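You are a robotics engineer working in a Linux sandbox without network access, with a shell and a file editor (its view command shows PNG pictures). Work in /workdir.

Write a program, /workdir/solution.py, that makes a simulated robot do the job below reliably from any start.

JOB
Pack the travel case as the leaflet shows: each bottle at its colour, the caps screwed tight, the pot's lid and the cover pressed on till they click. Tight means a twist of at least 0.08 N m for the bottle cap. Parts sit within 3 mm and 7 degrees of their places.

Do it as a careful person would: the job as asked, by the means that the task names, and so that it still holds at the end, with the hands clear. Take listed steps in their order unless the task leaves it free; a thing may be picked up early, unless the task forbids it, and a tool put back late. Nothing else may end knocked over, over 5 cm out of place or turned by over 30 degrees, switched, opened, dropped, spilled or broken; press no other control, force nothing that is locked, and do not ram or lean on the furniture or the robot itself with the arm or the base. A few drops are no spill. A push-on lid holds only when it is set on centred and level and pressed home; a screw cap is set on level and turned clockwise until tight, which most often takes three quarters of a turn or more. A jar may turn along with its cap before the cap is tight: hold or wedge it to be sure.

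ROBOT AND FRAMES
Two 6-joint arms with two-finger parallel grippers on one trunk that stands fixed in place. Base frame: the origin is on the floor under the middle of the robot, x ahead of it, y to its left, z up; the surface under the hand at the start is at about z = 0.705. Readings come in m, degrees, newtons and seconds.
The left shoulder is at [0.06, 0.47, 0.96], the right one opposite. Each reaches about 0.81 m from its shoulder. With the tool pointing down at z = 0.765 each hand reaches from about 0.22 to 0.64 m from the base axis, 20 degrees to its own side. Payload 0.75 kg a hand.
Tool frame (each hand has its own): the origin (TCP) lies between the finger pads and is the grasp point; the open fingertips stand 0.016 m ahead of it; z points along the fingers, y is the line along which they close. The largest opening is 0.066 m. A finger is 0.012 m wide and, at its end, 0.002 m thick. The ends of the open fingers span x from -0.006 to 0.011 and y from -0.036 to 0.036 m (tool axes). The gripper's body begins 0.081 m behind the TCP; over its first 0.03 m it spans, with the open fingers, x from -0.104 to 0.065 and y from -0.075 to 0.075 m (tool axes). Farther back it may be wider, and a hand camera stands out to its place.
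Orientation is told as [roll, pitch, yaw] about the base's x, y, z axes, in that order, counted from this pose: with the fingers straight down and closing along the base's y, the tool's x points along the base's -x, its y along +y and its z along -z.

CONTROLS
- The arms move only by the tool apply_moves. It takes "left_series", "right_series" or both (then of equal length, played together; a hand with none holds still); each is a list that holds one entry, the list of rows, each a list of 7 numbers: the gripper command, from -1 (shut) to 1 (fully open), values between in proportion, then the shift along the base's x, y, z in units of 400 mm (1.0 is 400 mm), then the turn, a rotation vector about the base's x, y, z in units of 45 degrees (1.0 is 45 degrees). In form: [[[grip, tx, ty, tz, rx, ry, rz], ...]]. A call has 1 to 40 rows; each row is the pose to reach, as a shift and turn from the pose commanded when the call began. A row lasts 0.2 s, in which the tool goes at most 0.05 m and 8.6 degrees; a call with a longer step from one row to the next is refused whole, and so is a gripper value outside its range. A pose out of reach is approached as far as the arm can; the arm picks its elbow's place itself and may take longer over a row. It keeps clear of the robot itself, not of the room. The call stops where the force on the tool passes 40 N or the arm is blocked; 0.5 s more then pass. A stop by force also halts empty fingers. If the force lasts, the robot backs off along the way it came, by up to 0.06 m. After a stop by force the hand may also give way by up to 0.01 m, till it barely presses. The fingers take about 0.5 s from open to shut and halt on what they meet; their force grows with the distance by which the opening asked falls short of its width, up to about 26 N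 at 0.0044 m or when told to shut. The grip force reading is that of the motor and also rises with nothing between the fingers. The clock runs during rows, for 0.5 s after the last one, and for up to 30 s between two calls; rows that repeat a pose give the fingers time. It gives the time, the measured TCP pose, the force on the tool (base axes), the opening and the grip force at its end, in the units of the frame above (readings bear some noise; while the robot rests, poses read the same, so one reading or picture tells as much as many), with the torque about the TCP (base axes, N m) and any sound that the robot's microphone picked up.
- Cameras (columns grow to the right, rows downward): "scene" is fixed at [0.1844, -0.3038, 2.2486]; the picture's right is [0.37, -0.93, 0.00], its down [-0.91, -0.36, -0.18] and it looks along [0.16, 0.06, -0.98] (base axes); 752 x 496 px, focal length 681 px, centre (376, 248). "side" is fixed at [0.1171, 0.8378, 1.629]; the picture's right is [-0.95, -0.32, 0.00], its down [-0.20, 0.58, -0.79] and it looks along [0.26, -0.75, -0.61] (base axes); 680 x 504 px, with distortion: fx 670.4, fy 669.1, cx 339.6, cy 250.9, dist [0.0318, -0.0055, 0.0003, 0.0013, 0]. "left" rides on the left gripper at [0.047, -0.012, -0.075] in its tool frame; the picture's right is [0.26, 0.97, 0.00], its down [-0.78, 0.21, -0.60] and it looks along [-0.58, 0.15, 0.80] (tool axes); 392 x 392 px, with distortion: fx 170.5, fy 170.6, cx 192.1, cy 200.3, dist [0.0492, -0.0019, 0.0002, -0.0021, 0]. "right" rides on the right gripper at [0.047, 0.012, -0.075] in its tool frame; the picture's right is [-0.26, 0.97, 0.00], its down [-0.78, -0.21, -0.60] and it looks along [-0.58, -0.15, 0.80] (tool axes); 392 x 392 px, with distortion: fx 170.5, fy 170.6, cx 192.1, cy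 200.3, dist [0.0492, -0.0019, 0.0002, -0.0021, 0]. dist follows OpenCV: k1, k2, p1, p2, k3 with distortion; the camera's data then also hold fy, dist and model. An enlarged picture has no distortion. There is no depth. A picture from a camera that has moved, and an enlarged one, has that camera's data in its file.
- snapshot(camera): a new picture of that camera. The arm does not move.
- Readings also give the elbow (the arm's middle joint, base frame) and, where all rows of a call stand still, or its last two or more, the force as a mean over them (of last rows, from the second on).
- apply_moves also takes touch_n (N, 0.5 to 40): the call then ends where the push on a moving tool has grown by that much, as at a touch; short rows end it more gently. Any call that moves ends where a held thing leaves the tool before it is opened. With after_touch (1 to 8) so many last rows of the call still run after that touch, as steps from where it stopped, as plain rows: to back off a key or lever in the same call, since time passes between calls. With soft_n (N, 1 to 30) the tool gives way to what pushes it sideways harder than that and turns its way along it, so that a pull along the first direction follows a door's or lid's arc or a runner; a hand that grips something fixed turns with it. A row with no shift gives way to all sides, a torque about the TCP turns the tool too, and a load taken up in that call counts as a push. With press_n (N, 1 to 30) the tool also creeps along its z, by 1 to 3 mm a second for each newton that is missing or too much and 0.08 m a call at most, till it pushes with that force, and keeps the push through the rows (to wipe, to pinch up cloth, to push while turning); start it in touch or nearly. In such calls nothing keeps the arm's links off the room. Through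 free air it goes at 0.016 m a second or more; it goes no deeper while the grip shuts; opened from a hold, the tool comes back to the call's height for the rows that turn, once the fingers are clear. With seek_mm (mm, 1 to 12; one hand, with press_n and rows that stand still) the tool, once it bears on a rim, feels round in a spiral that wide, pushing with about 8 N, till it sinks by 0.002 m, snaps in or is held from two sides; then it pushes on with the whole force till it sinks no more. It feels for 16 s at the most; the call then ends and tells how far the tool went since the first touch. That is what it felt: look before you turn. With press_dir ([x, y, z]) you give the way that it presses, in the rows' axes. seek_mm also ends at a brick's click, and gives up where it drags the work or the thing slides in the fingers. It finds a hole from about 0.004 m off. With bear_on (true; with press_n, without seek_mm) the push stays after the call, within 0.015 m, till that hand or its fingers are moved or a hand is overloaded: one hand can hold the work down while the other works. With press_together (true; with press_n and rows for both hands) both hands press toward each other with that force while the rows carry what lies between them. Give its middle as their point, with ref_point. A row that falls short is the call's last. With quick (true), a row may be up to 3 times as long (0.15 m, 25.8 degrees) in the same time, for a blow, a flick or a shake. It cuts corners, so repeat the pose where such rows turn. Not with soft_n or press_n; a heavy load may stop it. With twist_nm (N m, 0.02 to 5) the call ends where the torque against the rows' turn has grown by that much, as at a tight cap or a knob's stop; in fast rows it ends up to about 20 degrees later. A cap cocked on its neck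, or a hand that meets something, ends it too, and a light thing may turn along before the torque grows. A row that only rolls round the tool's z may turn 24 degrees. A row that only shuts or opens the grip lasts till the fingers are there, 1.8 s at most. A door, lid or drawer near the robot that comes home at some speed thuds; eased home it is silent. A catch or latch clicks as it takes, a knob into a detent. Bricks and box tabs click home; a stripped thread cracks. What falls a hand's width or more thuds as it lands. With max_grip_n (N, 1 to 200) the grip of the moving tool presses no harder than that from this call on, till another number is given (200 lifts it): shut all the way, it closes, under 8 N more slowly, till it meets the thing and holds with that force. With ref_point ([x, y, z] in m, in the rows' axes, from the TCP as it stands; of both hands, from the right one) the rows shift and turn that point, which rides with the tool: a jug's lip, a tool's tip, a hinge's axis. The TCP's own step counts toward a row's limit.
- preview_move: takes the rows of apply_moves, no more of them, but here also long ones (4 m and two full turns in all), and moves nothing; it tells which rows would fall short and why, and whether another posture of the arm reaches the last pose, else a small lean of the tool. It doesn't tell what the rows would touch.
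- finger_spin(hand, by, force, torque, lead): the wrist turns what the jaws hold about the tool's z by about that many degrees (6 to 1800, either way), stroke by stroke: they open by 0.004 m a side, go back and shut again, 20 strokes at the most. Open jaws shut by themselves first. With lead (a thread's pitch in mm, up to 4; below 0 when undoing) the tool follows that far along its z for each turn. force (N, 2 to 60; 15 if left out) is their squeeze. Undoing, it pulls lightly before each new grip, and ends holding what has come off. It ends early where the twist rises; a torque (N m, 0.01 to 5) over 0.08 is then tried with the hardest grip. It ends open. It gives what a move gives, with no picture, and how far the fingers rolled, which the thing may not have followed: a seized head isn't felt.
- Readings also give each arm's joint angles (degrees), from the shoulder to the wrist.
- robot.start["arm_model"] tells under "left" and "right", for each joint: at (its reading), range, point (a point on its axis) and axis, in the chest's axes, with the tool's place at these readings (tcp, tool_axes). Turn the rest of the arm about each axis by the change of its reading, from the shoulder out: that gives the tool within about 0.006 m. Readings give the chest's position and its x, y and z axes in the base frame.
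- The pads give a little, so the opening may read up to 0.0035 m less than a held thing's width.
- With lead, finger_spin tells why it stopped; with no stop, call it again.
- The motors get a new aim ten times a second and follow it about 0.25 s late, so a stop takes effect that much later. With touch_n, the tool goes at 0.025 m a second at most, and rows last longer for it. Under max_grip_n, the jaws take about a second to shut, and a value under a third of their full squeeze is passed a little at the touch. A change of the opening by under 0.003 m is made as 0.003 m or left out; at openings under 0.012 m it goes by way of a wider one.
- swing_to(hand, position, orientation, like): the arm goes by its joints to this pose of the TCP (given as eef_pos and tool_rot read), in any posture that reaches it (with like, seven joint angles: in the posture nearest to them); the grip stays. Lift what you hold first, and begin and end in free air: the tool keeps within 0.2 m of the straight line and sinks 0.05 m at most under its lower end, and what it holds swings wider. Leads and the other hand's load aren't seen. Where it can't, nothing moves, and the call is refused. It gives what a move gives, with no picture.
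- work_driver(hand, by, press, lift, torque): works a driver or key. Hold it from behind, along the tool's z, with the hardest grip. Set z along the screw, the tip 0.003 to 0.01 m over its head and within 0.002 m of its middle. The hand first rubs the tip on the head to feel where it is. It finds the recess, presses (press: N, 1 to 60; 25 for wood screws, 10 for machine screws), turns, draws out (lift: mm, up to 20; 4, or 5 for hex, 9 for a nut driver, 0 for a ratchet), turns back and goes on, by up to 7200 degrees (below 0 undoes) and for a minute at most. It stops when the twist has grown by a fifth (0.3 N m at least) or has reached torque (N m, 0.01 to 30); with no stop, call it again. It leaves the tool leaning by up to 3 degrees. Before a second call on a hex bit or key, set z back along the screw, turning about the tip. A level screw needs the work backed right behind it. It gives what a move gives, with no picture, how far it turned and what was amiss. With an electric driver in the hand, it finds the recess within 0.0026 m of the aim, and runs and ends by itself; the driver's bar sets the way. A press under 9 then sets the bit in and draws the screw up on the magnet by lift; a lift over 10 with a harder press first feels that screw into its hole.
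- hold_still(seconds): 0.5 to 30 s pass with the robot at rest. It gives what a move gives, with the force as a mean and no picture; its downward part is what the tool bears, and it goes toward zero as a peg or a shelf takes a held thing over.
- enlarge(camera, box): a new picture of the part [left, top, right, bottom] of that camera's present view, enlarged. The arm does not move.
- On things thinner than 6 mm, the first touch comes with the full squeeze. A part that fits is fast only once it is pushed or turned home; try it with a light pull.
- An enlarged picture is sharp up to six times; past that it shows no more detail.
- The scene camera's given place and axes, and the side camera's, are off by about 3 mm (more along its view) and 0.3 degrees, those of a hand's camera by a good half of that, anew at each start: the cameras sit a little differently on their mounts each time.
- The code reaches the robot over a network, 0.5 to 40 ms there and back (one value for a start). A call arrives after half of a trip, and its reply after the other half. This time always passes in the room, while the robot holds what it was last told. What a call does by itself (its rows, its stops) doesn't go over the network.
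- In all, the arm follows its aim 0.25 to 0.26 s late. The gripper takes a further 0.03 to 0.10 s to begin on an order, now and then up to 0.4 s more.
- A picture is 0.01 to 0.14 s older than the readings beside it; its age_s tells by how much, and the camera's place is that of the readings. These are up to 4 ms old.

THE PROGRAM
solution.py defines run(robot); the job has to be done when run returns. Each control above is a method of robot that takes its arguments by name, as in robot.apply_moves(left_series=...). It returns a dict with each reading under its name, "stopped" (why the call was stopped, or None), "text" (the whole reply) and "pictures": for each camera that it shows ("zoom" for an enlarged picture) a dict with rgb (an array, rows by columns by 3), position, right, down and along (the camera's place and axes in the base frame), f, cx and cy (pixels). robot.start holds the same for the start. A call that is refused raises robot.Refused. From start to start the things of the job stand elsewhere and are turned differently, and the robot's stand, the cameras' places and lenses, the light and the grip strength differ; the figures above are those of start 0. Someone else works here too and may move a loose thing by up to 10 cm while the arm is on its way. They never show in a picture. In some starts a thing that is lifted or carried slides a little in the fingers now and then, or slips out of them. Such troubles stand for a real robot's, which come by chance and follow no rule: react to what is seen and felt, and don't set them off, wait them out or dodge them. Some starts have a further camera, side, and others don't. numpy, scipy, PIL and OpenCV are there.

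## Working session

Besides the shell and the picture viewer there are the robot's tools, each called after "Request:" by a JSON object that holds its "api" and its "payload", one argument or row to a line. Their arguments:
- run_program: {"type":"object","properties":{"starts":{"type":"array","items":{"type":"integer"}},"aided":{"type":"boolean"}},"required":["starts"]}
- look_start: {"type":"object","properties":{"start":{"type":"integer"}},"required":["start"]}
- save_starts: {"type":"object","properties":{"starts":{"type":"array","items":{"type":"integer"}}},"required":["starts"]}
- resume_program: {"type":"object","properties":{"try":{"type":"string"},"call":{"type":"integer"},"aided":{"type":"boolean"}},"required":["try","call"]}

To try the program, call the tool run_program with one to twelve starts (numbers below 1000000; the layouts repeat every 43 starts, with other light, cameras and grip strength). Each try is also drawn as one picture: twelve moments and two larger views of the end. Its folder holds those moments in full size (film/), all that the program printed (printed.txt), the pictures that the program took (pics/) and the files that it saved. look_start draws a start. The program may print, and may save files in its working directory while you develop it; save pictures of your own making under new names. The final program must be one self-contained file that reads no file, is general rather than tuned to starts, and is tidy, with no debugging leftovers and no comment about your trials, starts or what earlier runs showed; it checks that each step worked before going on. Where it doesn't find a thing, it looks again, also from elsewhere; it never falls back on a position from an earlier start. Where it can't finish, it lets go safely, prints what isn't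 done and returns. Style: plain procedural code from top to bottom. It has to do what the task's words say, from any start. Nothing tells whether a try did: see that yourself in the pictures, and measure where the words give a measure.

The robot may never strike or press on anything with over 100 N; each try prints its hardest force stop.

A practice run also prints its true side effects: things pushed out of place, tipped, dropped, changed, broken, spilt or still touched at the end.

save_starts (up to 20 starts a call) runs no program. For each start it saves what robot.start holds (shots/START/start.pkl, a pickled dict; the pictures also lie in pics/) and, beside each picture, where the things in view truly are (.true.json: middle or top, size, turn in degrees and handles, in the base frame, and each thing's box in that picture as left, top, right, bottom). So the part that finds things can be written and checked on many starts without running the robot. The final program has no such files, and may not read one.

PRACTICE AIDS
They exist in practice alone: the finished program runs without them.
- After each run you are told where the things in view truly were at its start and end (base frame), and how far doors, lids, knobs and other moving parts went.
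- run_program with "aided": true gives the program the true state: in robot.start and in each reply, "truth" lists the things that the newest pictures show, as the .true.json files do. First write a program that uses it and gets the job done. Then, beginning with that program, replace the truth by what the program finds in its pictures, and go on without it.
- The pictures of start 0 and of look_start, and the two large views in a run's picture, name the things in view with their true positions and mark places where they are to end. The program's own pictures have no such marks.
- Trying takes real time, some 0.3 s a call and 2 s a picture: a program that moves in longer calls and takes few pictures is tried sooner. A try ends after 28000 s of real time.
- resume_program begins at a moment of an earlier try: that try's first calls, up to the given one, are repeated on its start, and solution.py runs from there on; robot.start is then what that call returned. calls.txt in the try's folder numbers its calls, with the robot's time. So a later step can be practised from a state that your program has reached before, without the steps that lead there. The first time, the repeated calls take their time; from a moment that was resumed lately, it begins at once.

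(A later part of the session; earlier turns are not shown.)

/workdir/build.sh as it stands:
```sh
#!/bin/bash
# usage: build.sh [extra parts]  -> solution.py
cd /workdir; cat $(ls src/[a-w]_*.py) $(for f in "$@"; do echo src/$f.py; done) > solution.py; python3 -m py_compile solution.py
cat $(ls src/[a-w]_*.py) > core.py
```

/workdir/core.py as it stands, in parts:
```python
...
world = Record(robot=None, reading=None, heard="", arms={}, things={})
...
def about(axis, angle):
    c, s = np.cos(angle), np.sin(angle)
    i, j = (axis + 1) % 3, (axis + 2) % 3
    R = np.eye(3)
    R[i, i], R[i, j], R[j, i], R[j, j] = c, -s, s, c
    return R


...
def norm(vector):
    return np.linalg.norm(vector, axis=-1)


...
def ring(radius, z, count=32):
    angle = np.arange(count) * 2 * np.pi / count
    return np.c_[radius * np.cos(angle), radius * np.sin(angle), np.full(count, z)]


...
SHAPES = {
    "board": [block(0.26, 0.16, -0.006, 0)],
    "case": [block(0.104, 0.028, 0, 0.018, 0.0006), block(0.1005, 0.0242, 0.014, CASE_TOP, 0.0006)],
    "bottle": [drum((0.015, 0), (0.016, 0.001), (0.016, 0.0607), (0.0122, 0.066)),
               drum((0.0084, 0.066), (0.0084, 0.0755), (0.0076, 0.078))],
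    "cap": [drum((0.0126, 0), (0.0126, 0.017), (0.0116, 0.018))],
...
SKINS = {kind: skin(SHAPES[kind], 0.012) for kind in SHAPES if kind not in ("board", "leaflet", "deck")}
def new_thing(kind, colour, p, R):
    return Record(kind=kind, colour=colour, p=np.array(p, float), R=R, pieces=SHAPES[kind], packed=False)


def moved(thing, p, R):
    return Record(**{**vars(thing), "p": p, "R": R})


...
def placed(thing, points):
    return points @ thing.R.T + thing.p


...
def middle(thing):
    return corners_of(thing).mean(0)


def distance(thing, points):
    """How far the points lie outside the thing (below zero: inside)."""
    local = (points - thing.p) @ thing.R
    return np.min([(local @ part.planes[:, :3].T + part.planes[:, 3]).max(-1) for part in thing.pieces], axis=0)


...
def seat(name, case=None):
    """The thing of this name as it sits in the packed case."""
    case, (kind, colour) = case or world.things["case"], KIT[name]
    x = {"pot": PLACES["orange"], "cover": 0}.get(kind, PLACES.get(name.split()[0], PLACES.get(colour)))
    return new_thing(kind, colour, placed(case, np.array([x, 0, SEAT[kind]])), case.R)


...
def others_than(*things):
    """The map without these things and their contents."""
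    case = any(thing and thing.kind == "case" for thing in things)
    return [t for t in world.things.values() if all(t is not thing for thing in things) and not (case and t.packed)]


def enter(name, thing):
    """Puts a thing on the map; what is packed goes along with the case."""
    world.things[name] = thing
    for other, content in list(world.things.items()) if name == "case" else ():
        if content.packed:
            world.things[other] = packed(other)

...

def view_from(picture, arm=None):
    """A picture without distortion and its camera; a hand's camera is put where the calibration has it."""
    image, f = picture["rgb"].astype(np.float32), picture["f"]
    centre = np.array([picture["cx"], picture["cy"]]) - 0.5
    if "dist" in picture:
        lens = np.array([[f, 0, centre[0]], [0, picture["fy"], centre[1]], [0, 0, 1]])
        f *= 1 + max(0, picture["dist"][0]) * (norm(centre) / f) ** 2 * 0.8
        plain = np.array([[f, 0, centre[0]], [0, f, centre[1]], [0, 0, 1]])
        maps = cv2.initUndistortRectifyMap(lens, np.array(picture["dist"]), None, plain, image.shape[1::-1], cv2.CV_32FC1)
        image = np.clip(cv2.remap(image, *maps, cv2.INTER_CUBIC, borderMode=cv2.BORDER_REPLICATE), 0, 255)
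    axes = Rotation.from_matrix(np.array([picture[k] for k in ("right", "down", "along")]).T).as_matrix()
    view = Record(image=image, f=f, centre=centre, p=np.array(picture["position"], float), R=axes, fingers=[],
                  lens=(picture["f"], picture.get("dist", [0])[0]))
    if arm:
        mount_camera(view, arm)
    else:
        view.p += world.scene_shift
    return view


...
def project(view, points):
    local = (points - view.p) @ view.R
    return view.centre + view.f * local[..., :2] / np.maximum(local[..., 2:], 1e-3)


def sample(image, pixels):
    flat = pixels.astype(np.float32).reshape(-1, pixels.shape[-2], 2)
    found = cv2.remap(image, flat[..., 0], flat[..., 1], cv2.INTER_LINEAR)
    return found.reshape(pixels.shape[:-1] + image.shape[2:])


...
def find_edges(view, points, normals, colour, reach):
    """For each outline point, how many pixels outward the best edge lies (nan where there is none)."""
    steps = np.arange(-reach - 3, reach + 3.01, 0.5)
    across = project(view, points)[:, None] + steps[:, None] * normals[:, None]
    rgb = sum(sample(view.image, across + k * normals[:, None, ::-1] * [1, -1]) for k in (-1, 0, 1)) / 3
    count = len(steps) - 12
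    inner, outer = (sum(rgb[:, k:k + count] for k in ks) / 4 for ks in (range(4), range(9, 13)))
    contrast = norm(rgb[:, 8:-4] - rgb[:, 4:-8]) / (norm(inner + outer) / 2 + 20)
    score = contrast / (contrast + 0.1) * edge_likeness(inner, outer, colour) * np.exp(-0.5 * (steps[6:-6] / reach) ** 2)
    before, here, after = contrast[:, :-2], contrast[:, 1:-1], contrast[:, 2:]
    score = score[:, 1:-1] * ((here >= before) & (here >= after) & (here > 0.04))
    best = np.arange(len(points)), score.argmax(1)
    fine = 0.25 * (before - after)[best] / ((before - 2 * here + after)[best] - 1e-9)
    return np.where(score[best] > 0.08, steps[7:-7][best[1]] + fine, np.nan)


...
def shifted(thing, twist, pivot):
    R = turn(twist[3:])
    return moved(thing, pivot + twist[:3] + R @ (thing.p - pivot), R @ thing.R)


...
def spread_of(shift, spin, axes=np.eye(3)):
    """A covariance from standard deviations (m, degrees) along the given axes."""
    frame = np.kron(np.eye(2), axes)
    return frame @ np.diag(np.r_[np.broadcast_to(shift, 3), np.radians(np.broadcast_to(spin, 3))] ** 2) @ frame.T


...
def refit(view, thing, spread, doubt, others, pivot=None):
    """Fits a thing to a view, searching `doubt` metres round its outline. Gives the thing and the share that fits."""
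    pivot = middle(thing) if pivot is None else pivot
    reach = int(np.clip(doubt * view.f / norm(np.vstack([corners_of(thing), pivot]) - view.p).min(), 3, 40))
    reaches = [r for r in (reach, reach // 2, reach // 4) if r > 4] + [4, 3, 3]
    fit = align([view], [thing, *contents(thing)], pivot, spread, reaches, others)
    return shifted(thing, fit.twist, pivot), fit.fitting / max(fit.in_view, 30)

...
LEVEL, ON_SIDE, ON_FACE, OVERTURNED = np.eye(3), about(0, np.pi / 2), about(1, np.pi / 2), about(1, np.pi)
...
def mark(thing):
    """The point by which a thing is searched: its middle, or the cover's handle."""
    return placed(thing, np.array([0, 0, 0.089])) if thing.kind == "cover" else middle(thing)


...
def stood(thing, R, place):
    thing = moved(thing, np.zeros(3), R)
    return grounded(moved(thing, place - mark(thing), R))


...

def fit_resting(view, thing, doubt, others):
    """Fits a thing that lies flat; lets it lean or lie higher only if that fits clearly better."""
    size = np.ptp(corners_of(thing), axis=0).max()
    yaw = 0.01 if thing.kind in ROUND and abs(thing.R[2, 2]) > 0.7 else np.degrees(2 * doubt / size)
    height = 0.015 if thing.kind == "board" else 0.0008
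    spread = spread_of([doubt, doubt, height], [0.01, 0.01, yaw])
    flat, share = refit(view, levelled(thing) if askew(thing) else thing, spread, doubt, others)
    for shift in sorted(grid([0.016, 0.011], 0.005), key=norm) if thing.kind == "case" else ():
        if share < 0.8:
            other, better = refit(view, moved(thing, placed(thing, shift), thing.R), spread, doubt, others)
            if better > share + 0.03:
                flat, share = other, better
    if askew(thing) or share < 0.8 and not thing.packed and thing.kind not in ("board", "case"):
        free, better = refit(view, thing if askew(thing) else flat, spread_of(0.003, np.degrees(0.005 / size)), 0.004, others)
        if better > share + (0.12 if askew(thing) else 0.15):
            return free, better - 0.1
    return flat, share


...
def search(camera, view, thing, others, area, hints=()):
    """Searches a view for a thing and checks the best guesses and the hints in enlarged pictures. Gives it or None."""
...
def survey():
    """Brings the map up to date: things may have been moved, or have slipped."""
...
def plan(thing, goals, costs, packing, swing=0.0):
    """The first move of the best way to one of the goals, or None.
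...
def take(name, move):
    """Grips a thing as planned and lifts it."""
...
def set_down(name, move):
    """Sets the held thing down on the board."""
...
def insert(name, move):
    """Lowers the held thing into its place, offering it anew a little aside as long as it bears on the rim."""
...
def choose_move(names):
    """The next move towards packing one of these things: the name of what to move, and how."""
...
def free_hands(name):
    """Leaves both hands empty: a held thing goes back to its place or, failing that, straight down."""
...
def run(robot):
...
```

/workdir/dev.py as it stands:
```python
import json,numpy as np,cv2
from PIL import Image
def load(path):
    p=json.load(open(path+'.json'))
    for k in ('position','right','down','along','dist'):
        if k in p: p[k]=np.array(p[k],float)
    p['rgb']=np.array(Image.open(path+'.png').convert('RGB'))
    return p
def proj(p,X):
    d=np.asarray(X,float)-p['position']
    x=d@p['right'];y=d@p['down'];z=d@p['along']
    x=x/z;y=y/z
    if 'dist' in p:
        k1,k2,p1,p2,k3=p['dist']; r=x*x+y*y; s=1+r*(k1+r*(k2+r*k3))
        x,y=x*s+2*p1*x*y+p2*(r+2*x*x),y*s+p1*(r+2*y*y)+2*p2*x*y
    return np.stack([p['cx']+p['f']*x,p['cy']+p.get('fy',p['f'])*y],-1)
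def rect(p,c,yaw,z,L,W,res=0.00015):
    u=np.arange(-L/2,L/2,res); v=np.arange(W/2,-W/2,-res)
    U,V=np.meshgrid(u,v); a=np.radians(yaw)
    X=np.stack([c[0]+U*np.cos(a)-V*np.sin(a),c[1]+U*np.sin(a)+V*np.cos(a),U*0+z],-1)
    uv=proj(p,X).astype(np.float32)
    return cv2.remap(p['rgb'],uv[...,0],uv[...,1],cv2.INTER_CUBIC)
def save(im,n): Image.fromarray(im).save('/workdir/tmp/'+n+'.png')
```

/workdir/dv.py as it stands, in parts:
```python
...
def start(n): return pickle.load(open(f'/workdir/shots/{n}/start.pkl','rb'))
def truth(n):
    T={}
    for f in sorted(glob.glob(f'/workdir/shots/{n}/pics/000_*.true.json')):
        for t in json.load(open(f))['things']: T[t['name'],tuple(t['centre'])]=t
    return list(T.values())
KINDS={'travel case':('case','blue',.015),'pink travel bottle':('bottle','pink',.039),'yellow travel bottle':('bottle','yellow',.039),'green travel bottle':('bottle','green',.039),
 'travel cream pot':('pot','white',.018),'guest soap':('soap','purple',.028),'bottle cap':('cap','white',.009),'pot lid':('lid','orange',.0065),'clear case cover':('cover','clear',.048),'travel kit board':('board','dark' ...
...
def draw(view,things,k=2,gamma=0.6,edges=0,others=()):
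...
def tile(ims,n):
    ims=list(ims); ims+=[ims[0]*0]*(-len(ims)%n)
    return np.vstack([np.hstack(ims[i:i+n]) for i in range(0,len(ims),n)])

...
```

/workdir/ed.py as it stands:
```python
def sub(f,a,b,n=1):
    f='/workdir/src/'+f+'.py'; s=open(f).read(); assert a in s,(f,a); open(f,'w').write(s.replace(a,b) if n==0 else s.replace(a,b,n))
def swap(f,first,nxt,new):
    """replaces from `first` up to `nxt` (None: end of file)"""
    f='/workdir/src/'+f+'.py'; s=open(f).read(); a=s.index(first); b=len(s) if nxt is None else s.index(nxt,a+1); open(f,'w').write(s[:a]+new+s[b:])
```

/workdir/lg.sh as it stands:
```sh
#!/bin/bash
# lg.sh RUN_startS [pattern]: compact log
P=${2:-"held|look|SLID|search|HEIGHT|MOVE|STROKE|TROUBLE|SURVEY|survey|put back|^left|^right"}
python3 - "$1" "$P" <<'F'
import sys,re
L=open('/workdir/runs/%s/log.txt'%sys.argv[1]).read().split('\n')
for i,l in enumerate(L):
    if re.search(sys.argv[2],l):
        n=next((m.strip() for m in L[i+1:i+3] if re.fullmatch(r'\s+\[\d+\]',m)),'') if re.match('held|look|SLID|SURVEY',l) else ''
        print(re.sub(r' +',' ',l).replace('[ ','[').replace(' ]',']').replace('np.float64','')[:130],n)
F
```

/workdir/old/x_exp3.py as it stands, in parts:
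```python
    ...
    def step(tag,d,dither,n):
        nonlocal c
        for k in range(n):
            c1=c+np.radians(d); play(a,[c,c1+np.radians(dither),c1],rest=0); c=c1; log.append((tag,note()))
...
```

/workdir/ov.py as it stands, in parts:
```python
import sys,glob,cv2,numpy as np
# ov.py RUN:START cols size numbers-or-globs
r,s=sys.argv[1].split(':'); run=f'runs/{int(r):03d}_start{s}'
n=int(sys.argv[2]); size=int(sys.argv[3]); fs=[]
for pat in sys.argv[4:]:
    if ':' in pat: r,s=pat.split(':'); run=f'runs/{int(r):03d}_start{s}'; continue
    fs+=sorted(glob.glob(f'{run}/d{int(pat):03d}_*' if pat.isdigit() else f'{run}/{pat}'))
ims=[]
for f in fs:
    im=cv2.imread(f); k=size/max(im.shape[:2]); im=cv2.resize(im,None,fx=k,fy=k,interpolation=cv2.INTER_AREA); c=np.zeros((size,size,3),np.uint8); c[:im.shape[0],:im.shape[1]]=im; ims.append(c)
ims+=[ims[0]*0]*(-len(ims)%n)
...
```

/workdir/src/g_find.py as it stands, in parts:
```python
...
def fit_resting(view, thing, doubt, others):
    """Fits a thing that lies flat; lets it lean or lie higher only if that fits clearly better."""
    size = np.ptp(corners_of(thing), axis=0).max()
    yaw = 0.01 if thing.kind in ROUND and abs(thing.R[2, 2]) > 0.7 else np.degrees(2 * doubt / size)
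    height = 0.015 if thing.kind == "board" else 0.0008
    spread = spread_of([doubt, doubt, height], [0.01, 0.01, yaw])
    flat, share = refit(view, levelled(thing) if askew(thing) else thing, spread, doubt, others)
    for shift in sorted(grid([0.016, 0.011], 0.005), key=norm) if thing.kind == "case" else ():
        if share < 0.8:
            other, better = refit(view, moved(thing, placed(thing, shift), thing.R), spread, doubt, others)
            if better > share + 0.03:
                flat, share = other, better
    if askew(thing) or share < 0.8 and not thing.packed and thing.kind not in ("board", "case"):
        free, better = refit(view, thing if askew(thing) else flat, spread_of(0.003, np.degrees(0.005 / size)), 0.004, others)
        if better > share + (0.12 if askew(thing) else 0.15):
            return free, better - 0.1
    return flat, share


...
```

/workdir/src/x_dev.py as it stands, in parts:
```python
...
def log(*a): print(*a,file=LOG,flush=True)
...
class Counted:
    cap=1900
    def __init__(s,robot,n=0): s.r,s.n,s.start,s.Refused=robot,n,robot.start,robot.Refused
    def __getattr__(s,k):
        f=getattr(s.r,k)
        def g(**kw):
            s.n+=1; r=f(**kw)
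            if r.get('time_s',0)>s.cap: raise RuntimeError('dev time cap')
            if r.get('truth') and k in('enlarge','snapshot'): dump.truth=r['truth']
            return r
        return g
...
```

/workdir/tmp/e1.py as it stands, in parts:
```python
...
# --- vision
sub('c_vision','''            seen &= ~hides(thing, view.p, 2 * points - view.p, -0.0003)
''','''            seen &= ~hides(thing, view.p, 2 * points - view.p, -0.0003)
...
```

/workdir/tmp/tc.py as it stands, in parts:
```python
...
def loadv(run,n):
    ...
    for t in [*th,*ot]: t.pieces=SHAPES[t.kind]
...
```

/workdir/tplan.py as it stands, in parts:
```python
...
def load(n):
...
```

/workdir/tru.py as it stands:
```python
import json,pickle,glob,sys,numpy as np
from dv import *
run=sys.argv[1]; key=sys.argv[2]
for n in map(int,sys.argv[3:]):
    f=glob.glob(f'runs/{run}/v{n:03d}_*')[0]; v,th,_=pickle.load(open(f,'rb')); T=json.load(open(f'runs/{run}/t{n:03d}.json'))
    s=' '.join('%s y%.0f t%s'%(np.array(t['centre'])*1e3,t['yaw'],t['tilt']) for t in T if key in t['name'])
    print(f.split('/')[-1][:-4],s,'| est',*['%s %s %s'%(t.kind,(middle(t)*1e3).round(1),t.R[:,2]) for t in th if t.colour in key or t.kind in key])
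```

View /workdir/tmp/a.png

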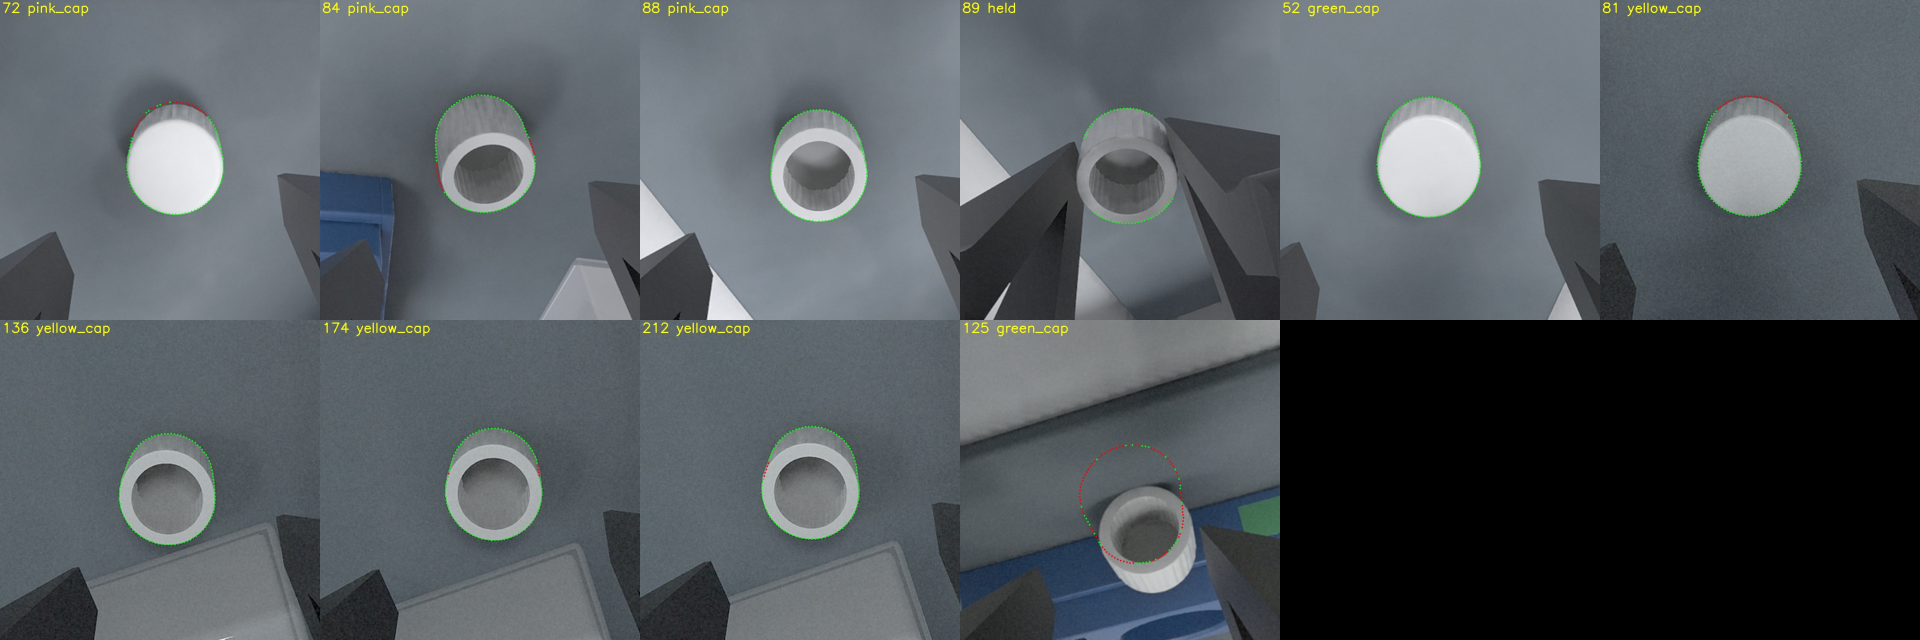

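```bash
cd /workdir && python3 - <<'E'
from ed import *
sub('g_find','''def fit_resting(''','''def hollowness(view, thing):
    """How much brighter the rim is than what lies within it, at the end of a cap or lid that faces the camera."""
    radius, _, height = thing.pieces[0].corners.max(0)
    end = height * ((view.p - middle(thing)) @ thing.R[:, 2] > 0)
    rim, within = (np.log(sample(view.image, project(view, placed(thing, ring(radius - inset, end)))).sum(1) + 12)
                   for inset in (0.0018, 0.0045))
    return np.median(rim - within)


def fit_resting(''')
E
./build.sh x_dev; cat > tmp/th.py <<'E'
import sys; sys.path.insert(0,'/workdir')
from dv import *
import collections
D=collections.defaultdict(list)
for f in sorted(glob.glob('/workdir/runs/0[23][346]_start*/v*')):
    k=f.split('_')[-1][:-4]
    if k not in('cap','lid','survey'): continue
    n=int(f.split('/')[-1][1:4])
    if k=='survey' and n%7 and '024_start20' not in f and '024_start6' not in f: continue
    try: v,th,_=pickle.load(open(f,'rb')); T=json.load(open(f.rsplit('/',1)[0]+'/t%03d.json'%n))
    except Exception: continue
    v.image=v.image.astype(np.float32)
    for t in th:
        if t.kind not in('cap','lid') or t.packed and k=='survey' or not T: continue
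        t.pieces=SHAPES[t.kind]
        c=[x for x in T if x['name'] in('bottle cap','pot lid')]
        if not c: continue
        x=min(c,key=lambda x:norm(x['centre']-middle(t)))
        if norm(x['centre']-middle(t))>.02: continue
        if k=='survey': t,s=refit(v,t,spread_of([.004,.004,.001],.01),.004,[])
        D[k=='survey',t.kind,x['tilt']>120].append((round(float(hollowness(v,t)),2),f[14:-4]))
for k,v in D.items(): v.sort(); print(k,len(v),np.percentile([a for a,_ in v],[0,5,50,95]),v[-4:] if not k[2] else v[:2])
E
python3 tmp/th.py
```

```text
(False, 'cap', False) 289 [-0.11 -0.04  0.    0.02] [(0.04, '033_start47/v127_green_cap'), (0.04, '033_start49/v083_green_cap'), (0.04, '033_start54/v041_pink_cap'), (0.04, '033_start58/v097_green_cap')]
(False, 'lid', False) 51 [-0.09 -0.06 -0.01  0.03] [(0.03, '033_start64/v107_lid'), (0.03, '033_start72/v103_lid'), (0.04, '024_start27/v074_lid'), (0.04, '026_start63/v099_lid')]
(True, 'lid', False) 92 [-0.02  0.02  0.04  0.05] [(0.05, '033_start71/v091_survey'), (0.06, '024_start6/v281_survey'), (0.06, '024_start6/v357_survey'), (0.07, '033_start72/v021_survey')]
(True, 'cap', False) 110 [-0.1   0.01  0.03  0.08] [(0.08, '033_start45/v049_survey'), (0.08, '033_start45/v077_survey'), (0.08, '033_start45/v077_survey'), (0.09, '033_start45/v049_survey')]
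(False, 'cap', True) 24 [0.01 0.53 0.74 0.94] [(0.01, '024_start6/v164_pink_cap'), (0.52, '024_start6/v358_pink_cap')]
(True, 'cap', True) 21 [0.91 0.92 1.   1.25] [(0.91, '024_start6/v167_survey'), (0.92, '024_start6/v205_survey')]
```

```bash
cd /workdir && python3 - <<'E'
from ed import *
s=open('src/g_find.py').read()
a=s.index('def hollowness'); b=s.index('def fit_resting')
s=s[:a]+'''def right_way_round(view, thing):
    """A cap or a lid, turned end for end if need be: its open end shows a bright rim round a dark hollow."""
    facing = (view.p - middle(thing)) @ thing.R[:, 2] / norm(view.p - middle(thing))
    radius, _, height = thing.pieces[0].corners.max(0)
    rim, within = (sample(view.image, project(view, placed(thing, ring(radius - inset, height * (facing > 0))))).sum(1)
                   for inset in (0.0018, 0.0045))
    log('   hollow', thing.kind, '%.2f %.2f' % (facing, np.median((rim + 12) / (within + 12)))) if np.median((rim + 12) / (within + 12)) > 1.12 or facing < 0.4 else 0  #D
    if abs(facing) > 0.4 and (np.median((rim + 12) / (within + 12)) > 1.2) == (facing > 0):
        return shifted(thing, np.r_[0, 0, 0, np.pi * thing.R[:, 1]], middle(thing))
    return thing


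'''+s[b:]
s=s.replace('''            return free, better - 0.1
    return flat, share
''','''            flat, share = free, better - 0.1
    if thing.kind in ("cap", "lid") and share > 0.65 and not thing.packed:
        flat = right_way_round(view, flat)
    return flat, share
''')
open('src/g_find.py','w').write(s)
E
./build.sh x_dev; ./lg.sh 033_start47 "PLAN|MOVE|TROUBLE|put back|STATE|SURVEY \['|^look|searched|guess cap" | tail -150 | cut -c1-100 | grep -v "guess cap 0\.[0-9]* -\?0\.[0-4]" | tail -52 | head -30; python3 ov.py 33:47 4 480 124 125 127 130; python3 tru.py 033_start47 cap 124 127 130 | cut -c1-250
```

```text
TROUBLE no way was found to the next thing 
SURVEY ['green cap'] [138]
 guess cap 1.00 0.27 [387.6 -50.6 798.1] 1.0 
 guess cap 1.00 0.23 [387.2 -49.4 798.1] 1.0 
 guess cap 0.53 0.74 [252.8 -227.1 717.6] 0.0 
 guess cap 0.52 0.63 [244.5 -252.1 717.6] -0.0 
 guess cap 0.49 0.68 [317.3 -269.3 723.6] -0.0 
 guess cap 0.49 0.54 [248.7 -252. 718.2] 0.91 
 guess cap 0.49 0.55 [249. -251.8 718.2] 0.92 
STATE round 1234 
TROUBLE no way was found to the next thing 
SURVEY ['green cap'] [139]
 guess cap 1.00 0.23 [388.5 -49.4 798.1] 1.0 
 guess cap 1.00 0.21 [387.8 -50.6 798.1] 1.0 
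 guess cap 0.49 0.70 [317.3 -268.1 723.6] -0.0 
STATE round 1266 
TROUBLE no way was found to the next thing 
SURVEY ['green cap'] [140]
 guess cap 1.00 0.22 [386.9 -49. 798.1] 1.0 
 guess cap 1.00 0.32 [389. -49.3 798.1] 1.0 
 guess cap 0.52 0.69 [252.9 -230.2 717.6] 0.0 
 guess cap 0.52 0.63 [245. -252.1 717.6] 0.0 
 guess cap 0.50 0.66 [316.9 -272.6 723.6] -0.0 
 guess cap 0.49 0.52 [249.3 -251.8 718.5] 0.92 
 guess cap 0.48 0.53 [248.3 -258.6 718.6] 0.92 
 guess cap 0.46 0.75 [619.6 -338.3 724.4] 0.29 
 guess cap 0.43 0.53 [610. -333.6 724.] 0.9 
STATE round 1308 
TROUBLE no way was found to the next thing 
SURVEY ['green cap'] [141]
4
v124_survey [348. -88. 724.] y89 t90 [391.  28. 792.] y-94 t0 [390.  -9. 792.] y102 t0 | est cap [391.4  22.7 793.1] [-0. -0.  1.] cap [390.9 -15.3 793.1] [-0. -0.  1.]
v127_green_cap [348. -88. 724.] y89 t90 [391.  28. 792.] y-94 t0 [390.  -9. 792.] y102 t0 | est cap [342.7 -93.8 719.9] [ 0. -0.  1.]
v130_survey [348. -88. 724.] y89 t90 [391.  28. 792.] y-94 t0 [390.  -9. 792.] y102 t0 | est cap [391.4  22.7 793.1] [-0. -0.  1.] cap [390.9 -15.3 793.1] [-0. -0.  1.] cap [359.1 -96.8 724. ] [-0.92  0.39 -0.  ]
```

View /workdir/tmp/a.png

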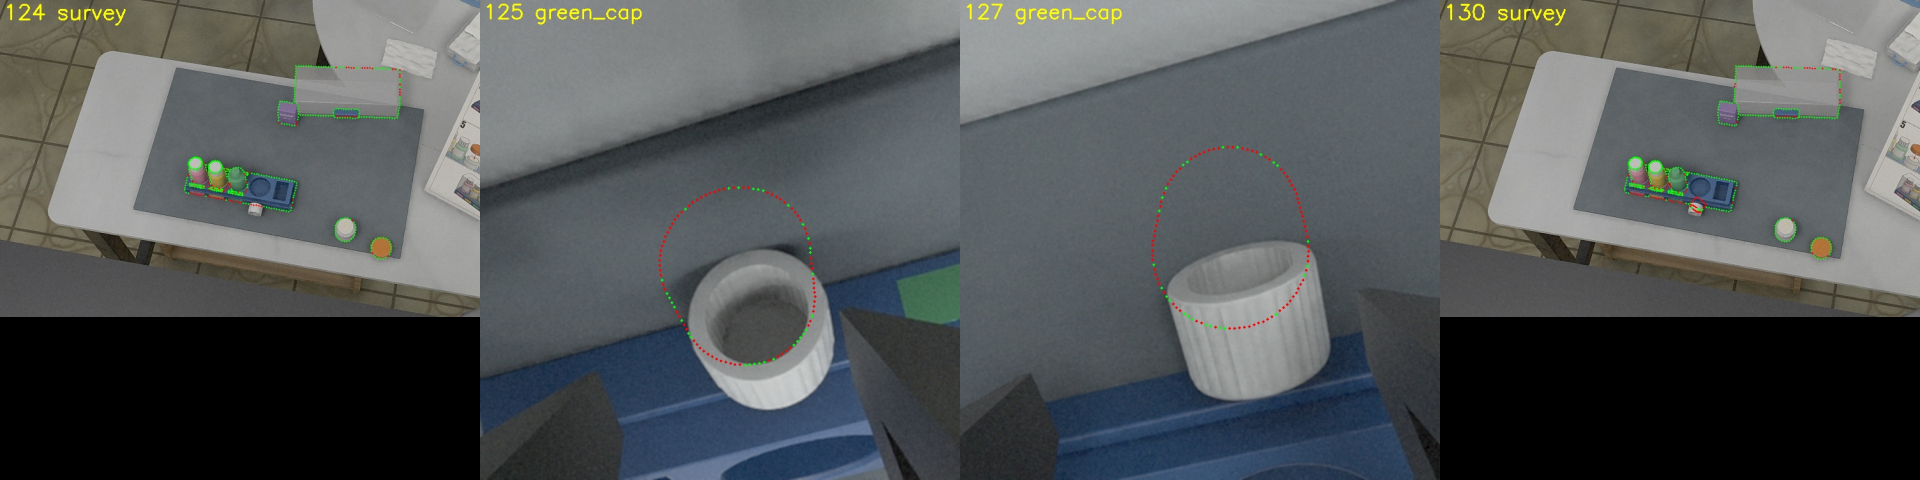

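```bash
cd /workdir && python3 - <<'E'
from ed import *
sub('c_vision','''    score = score[:, 1:-1] * ((here >= before) & (here >= after) & (here > 0.04))
''','''    score = score[:, 1:-1] * ((here >= before) & (here >= after) & (here > 0.04) & (step[:, 1:-1] > GRAIN * view.grain))
''')
sub('c_vision','''    contrast = norm(rgb[:, 8:-4] - rgb[:, 4:-8]) / (norm(inner + outer) / 2 + 20)
''','''    step = norm(rgb[:, 8:-4] - rgb[:, 4:-8])
    contrast = step / (norm(inner + outer) / 2 + 20)
''')
sub('c_vision','''def view_from(''','''GRAIN = 2.5


def grain_of(image):
    """The usual difference between pixels close by, taken as an edge is."""
    image = cv2.blur(image, (1, 3))
    return np.median(norm(image[::3, 2:] - image[::3, :-2]))


def view_from(''')
sub('c_vision','''                  lens=(picture["f"], picture.get("dist", [0])[0]))''','''                  grain=grain_of(image), lens=(picture["f"], picture.get("dist", [0])[0]))''')
sub('../tmp/tc',"v.image=v.image.astype(np.float32)","v.image=v.image.astype(np.float32); v.grain=grain_of(v.image)")
E
./build.sh x_dev; cat > tmp/tg.py <<'E'
import sys; sys.path.insert(0,'/workdir')
from tmp.tc import *
import collections
rng=np.random.default_rng(0)
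D=collections.defaultdict(list); G=collections.defaultdict(list)
KS=(0,2,2.5,3,3.5)
for f in sorted(glob.glob('/workdir/runs/033_start*/v*')):
    k=f.split('_')[-1][:-4]; run=f.split('/')[-2]; n=int(f.split('/')[-1][1:4])
    if k not in sys.argv[1:] or run=='033_start47' and n>97: continue
    if k in('held','case') and n%3: continue
    if k=='survey' and n>1: continue
    v,t,ot=loadv(run,n); G[run[-2:]].append(v.grain)
    ths=pickle.load(open(f,'rb'))[1]
    for t in ths:
      t.pieces=SHAPES[t.kind]
      if k=='survey': ot=[o for o in ths if o is not t]
      if t.packed: continue
      sp=spread_of([.004,.004,.001],[.01,.01,1]); a=rng.uniform(0,6.3); off=np.array([np.cos(a),np.sin(a),0])*.016
      row=[]
      for g in KS:
        S.GRAIN=g; row.append([refit(v,t,sp,.002,ot)[1],refit(v,moved(t,t.p+off,t.R),sp,.002,ot)[1]])
      D[k+'/'+t.kind].append(row)
print({k:np.percentile(v,[10,90]).round(1).tolist() for k,v in G.items()})
for k,v in D.items():
    v=np.array(v); print(k,len(v),' | '.join('%s %s'%(np.percentile(v[:,i,0],[0,10,50]),np.percentile(v[:,i,1],[50,90,100])) for i in range(len(KS))).replace('0.','.').replace('  ',' '))
E
export OMP_NUM_THREADS=1; python3 tmp/tg.py cap pot lid bottle soap cover case > tmp/m1.txt & python3 tmp/tg.py held survey; wait; cat tmp/m1.txt
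```

```text
{'44': [3.3, 4.1], '45': [1.4, 2.5], '47': [2.3, 2.9], '49': [1.2, 1.6], '53': [1.3, 3.0], '54': [1.8, 4.2], '58': [1.7, 2.2], '60': [3.2, 3.7], '64': [1.5, 2.7], '66': [1.4, 2.0], '71': [1.4, 3.1], '72': [1.5, 2.1]}
survey/case 12 [.58 .62 .69] [.19 .36 .4 ] | [.58 .63 .69] [.18 .36 .4 ] | [.58 .63 .68] [.17 .36 .41] | [.58 .62 .68] [.16 .35 .41] | [.58 .6 .67] [.15 .35 .38]
survey/cover 12 [.73 .78 .88] [.38 .68 .7 ] | [.73 .78 .88] [.38 .67 .71] | [.73 .77 .88] [.36 .66 .7 ] | [.73 .76 .87] [.37 .65 .7 ] | [.72 .74 .87] [.37 .63 .7 ]
survey/bottle 36 [.63 .7 .83] [.21 .36 .43] | [.63 .7 .83] [.22 .36 .43] | [.63 .7 .83] [.22 .36 .43] | [.63 .7 .85] [.23 .35 .43] | [.63 .72 .83] [.2 .35 .43]
survey/soap 12 [.73 .77 .82] [.3 .4 .57] | [.7 .74 .82] [.3 .37 .57] | [.63 .74 .8 ] [.3 .37 .57] | [.6 .7 .8] [.28 .37 .57] | [.53 .67 .77] [.28 .37 .57]
survey/lid 11 [.67 .67 .73] [.23 .47 .57] | [.67 .67 .73] [.23 .47 .57] | [.67 .67 .73] [.23 .47 .57] | [.67 .67 .73] [.23 .47 .57] | [.67 .67 .73] [.23 .47 .57]
survey/pot 12 [.73 .73 .78] [.38 .43 .47] | [.73 .73 .78] [.33 .43 .6 ] | [.73 .73 .78] [.33 .43 .53] | [.73 .73 .78] [.28 .36 .47] | [.73 .73 .78] [.27 .4 .53]
survey/cap 36 [.73 .9 .94] [.39 .55 .58] | [.73 .88 .94] [.31 .49 .52] | [.73 .88 .94] [.24 .45 .5 ] | [.73 .88 .94] [.22 .43 .48] | [.73 .86 .94] [.2 .44 .48]
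held/case 11 [.27 .46 .8 ] [.08 .1 .1 ] | [.39 .46 .8 ] [.07 .1 .1 ] | [.38 .46 .8 ] [.07 .09 .1 ] | [.47 .54 .79] [.07 .08 .1 ] | [.46 .54 .78] [.06 .08 .1 ]
held/bottle 38 [.54 .67 .88] [.1 .19 .34] | [.54 .67 .88] [.09 .19 .33] | [.54 .66 .87] [.08 .18 .33] | [.54 .67 .86] [.07 .18 .33] | [.54 .66 .86] [.06 .18 .33]
held/cap 139 [.92 .97 1. ] [.19 .41 .65] | [.93 .97 1. ] [.18 .3 .45] | [.91 .97 1. ] [.14 .25 .46] | [.83 .97 1. ] [.13 .25 .42] | [.81 .95 1. ] [.11 .22 .38]
held/pot 12 [.89 .95 .97] [.19 .35 .37] | [.89 .95 .97] [.19 .27 .29] | [.89 .95 .97] [.15 .2 .21] | [.89 .95 .97] [.12 .2 .27] | [.89 .95 .97] [.1 .19 .24]
held/lid 16 [.51 .6 .85] [.02 .05 .07] | [.51 .6 .85] [.02 .05 .07] | [.51 .6 .85] [.02 .05 .07] | [.51 .6 .85] [.02 .04 .04] | [.52 .6 .85] [.02 .03 .04]
held/soap 28 [.84 .85 .98] [.05 .46 .62] | [.84 .85 .98] [.05 .46 .62] | [.84 .85 .98] [.05 .46 .62] | [.83 .85 .97] [.04 .46 .62] | [.79 .85 .96] [.05 .46 .62]
held/cover 22 [.79 .84 .96] [.23 .42 .62] | [.76 .84 .96] [.23 .42 .82] | [.76 .84 .96] [.23 .42 .83] | [.74 .84 .97] [.24 .42 .81] | [.71 .84 .97] [.24 .42 .8 ]
{'44': [3.2, 4.2], '45': [1.2, 2.4], '47': [2.1, 2.7], '49': [1.2, 1.8], '53': [1.4, 2.9], '54': [1.7, 4.3], '58': [1.5, 2.3], '60': [3.1, 3.7], '64': [1.5, 2.5], '66': [1.2, 2.0], '71': [1.2, 3.1], '72': [1.4, 2.0]}
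bottle/bottle 43 [.62 .78 .94] [.07 .15 .24] | [.62 .78 .94] [.06 .14 .24] | [.61 .78 .94] [.07 .14 .24] | [.61 .8 .94] [.07 .14 .24] | [.61 .78 .94] [.06 .14 .24]
case/case 71 [.  .51 .71] [.09 .4 .6 ] | [. .5 .7] [.09 .38 .6 ] | [.  .5 .69] [.08 .32 .58] | [.  .5 .69] [.08 .33 .57] | [.  .5 .68] [.08 .29 .55]
cap/cap 68 [.63 1.  1. ] [.15 .37 .48] | [.63 .99 1. ] [.14 .24 .32] | [.62 .99 1. ] [.09 .16 .32] | [.62 .99 1. ] [.06 .13 .28] | [.61 .99 1. ] [.05 .11 .31]
pot/pot 11 [.99 1.  1. ] [.08 .35 .37] | [.99 1.  1. ] [.08 .15 .39] | [.99 1.  1. ] [.07 .12 .33] | [.99 1.  1. ] [.07 .08 .3 ] | [.99 1.  1. ] [.04 .09 .34]
lid/lid 10 [.67 .82 .92] [.02 .03 .04] | [.67 .82 .92] [.02 .03 .04] | [.67 .82 .92] [.02 .03 .04] | [.67 .82 .92] [.02 .04 .05] | [.67 .82 .92] [.02 .04 .05]
soap/soap 16 [.  .48 .98] [.08 .25 .39] | [.  .48 .98] [.08 .25 .39] | [.  .48 .98] [.08 .25 .38] | [.  .48 .98] [.08 .25 .38] | [.  .48 .97] [.08 .25 .37]
cover/cover 25 [.8 .85 .94] [.3 .63 .69] | [.8 .83 .94] [.28 .63 .69] | [.8 .83 .94] [.27 .63 .68] | [.79 .83 .94] [.25 .63 .66] | [.78 .83 .94] [.23 .63 .66]
```

```bash
cd /workdir && python3 - <<'E'
from ed import *
sub('c_vision','GRAIN * view.grain','2.5 * view.grain')
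sub('c_vision','GRAIN = 2.5\n\n\n','')
E
./build.sh x_dev; cat > tmp/t47.py <<'E'
import sys; sys.path.insert(0,'/workdir')
from tmp.tc import *
ims=[]; world.refuted=[]; world.idle=0; S.DEBUG=True
st=sorted(glob.glob('runs/033_start47/state_*.pkl'),key=lambda f:int(f.split('_')[-1][:-4]))
W=pickle.load(open(st[-11],'rb')); print(st[-11])
for n in (124,125,127):
    v,t,ot=loadv('033_start47',n)
    vars(world).update(W); world.refuted=[]
    for t in world.things.values(): t.pieces=SHAPES[t.kind]
    world.things.pop('green cap',None); ot=others_than()
    S.close_up=lambda c,p:v
    t=new_thing('cap','white',[.343,-.094,.711],LEVEL)
    f=search('x',v,t,ot,(mark(t),.035)); print('->',f and (f.share,middle(f),f.R[:,2]))
    ims.append(cv2.resize(draw(v,[f or t],2,edges=3,others=ot),(480,480),interpolation=cv2.INTER_AREA))
cv2.imwrite('/workdir/tmp/a.png',tile(ims,3)[...,::-1])
c=world.things['case']; print(c.p,c.R[:,0])
world.things['green cap']=stood(t,about(2,np.pi*0.0)@ON_FACE,np.array([.348,-.094,.72]))
print(distance(c,placed(world.things['green cap'],SKINS['cap'])).min())
world.failed=[]; t0=time.time()
try: name,m=choose_move(['green cap']); print(name,time.time()-t0)
except Trouble as e: print(e)
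E
python3 tmp/t47.py
```

```text
runs/033_start47/state_1057.pkl
   guess cap 0.89 0.76 [353.41 -94.37 720.02] 1.0
   guess cap 0.85 0.67 [353.75 -94.27 719.99] 1.0
   guess cap 0.85 0.71 [353.03 -94.07 720.01] 1.0
   hollow cap 0.18 0.86
   guess cap 0.78 0.63 [350.21 -96.07 723.59] 0.0
   hollow cap -0.33 1.23
   guess cap 0.77 0.82 [349.81 -94.31 723.58] 0.0
-> (np.float64(0.8158333333333334), array([ 0.35, -0.09,  0.72]), array([ 1., -0.,  0.]))
   guess cap 0.69 0.39 [ 332.3  -122.78  722.82] 0.0
   guess cap 0.69 0.14 [322.98 -68.39 720.26] 1.0
   guess cap 0.68 0.19 [324.47 -69.03 723.82] 0.0
   guess cap 0.66 0.26 [357.83 -93.65 720.24] 1.0
   guess cap 0.61 0.39 [ 340.07 -125.97  719.6 ] 1.0
-> None
   guess cap 0.87 0.71 [359.62 -93.3  720.07] 1.0
   guess cap 0.86 0.72 [359.42 -93.3  720.09] 1.0
   guess cap 0.84 0.71 [359.62 -93.3  720.07] 1.0
   hollow cap 0.40 1.16
   guess cap 0.79 0.92 [355.6  -93.55 724.  ] -0.0
   hollow cap 0.40 1.15
   guess cap 0.78 0.92 [355.6  -93.56 724.01] -0.0
-> (np.float64(0.92), array([ 0.36, -0.09,  0.72]), array([-1.  ,  0.02, -0.  ]))
[ 0.39 -0.06  0.71] [-0.01 -1.   -0.  ]
0.004694101752629982
PLAN cap 12.9 [('r', 7, 44, -12), ('r', 0, 39, -5)] 548 0.0
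PLAN case 10.8 [('l', 5, 43, 7)] 2 0.0
case 3.093668222427368
```

View /workdir/tmp/a.png

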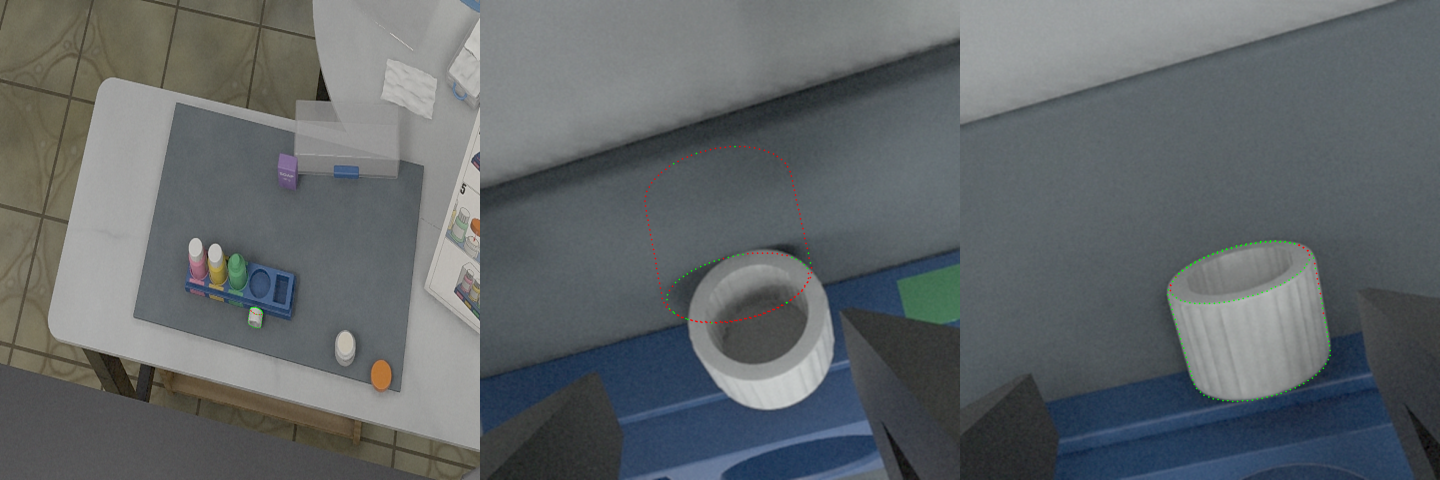

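```bash
cd /workdir && python3 - <<'E'
from ed import *
sub('g_find','''    log('   hollow', thing.kind, '%.2f %.2f' % (facing, np.median((rim + 12) / (within + 12)))) if np.median((rim + 12) / (within + 12)) > 1.12 or facing < 0.4 else 0  #D
    if abs(facing) > 0.4 and (np.median((rim + 12) / (within + 12)) > 1.2) == (facing > 0):
''','''    hollow = np.median((rim + 12) / (within + 12))
    log('   hollow', thing.kind, '%.2f %.2f' % (facing, hollow)) if hollow > 1.1 or facing < -0.3 else 0  #D
    if facing > 0.3 and hollow > 1.13 or facing < -0.5 and hollow < 1.06:
''')
sub('x_dev','cap=1900','cap=2200')
from dv import *
for n in (2,9,26): print(n,[t['centre'] for t in truth(n) if t['name']=='travel case'])
E
cat > src/x_flip.py <<'E'

FLIPS={(0.419,-0.097):['green cap','lid']}
work0=work
def flip(name):
    global right_way_round
    t=world.things[name]; enter(name,shifted(t,np.r_[0,0,0,0,np.pi,0],middle(t)))
    keep=right_way_round; right_way_round=lambda v,t:t
    for _ in range(3):
        if world.things[name].R[2,2]>0.5: break
        try:
            survey(); move=plan(world.things[name],[seat(name)],[0],True)
            log('FLIP',name,move and move.arm.name)
            if not move: break
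            take(name,move); set_down(name,move)
        except Trouble as e:
            log('TROUBLE',e); free_hands(name)
        if name not in world.things: break
    right_way_round=keep; log('FLIPPED',name)
def work():
    c=[t['centre'] for t in world.robot.start['truth'] if t['name']=='travel case'][0]
    for k,names in FLIPS.items():
        if norm(np.array(c[:2])-k)<0.003:
            for name in names: flip(name)
    work0()
E
```

```text
2 [[0.419, -0.097, 0.726]]
9 [[0.417, -0.124, 0.726]]
26 [[0.36, -0.17, 0.726]]
```

```bash
cd /workdir && sed -i "s/^FLIPS=.*/FLIPS={(0.419,-0.097):['green cap','lid'],(0.417,-0.124):['lid'],(0.36,-0.17):['pink cap']}/" src/x_flip.py && ./build.sh x_dev x_flip && python3 mock.py 2 21
```

```text
2 8s pib:l pib:r yeb:r grb:r pic:r yec:r grc:l grc:r po:r li:r so:r co:r14 [-4.4, -5.4]
21 12s ca:r pib:l yeb:l grb:l pic:r yec:l yec:r grc:l grc:r po:r li:r so:r so:r co:r14 RRT1s [-4.4, inf]
```

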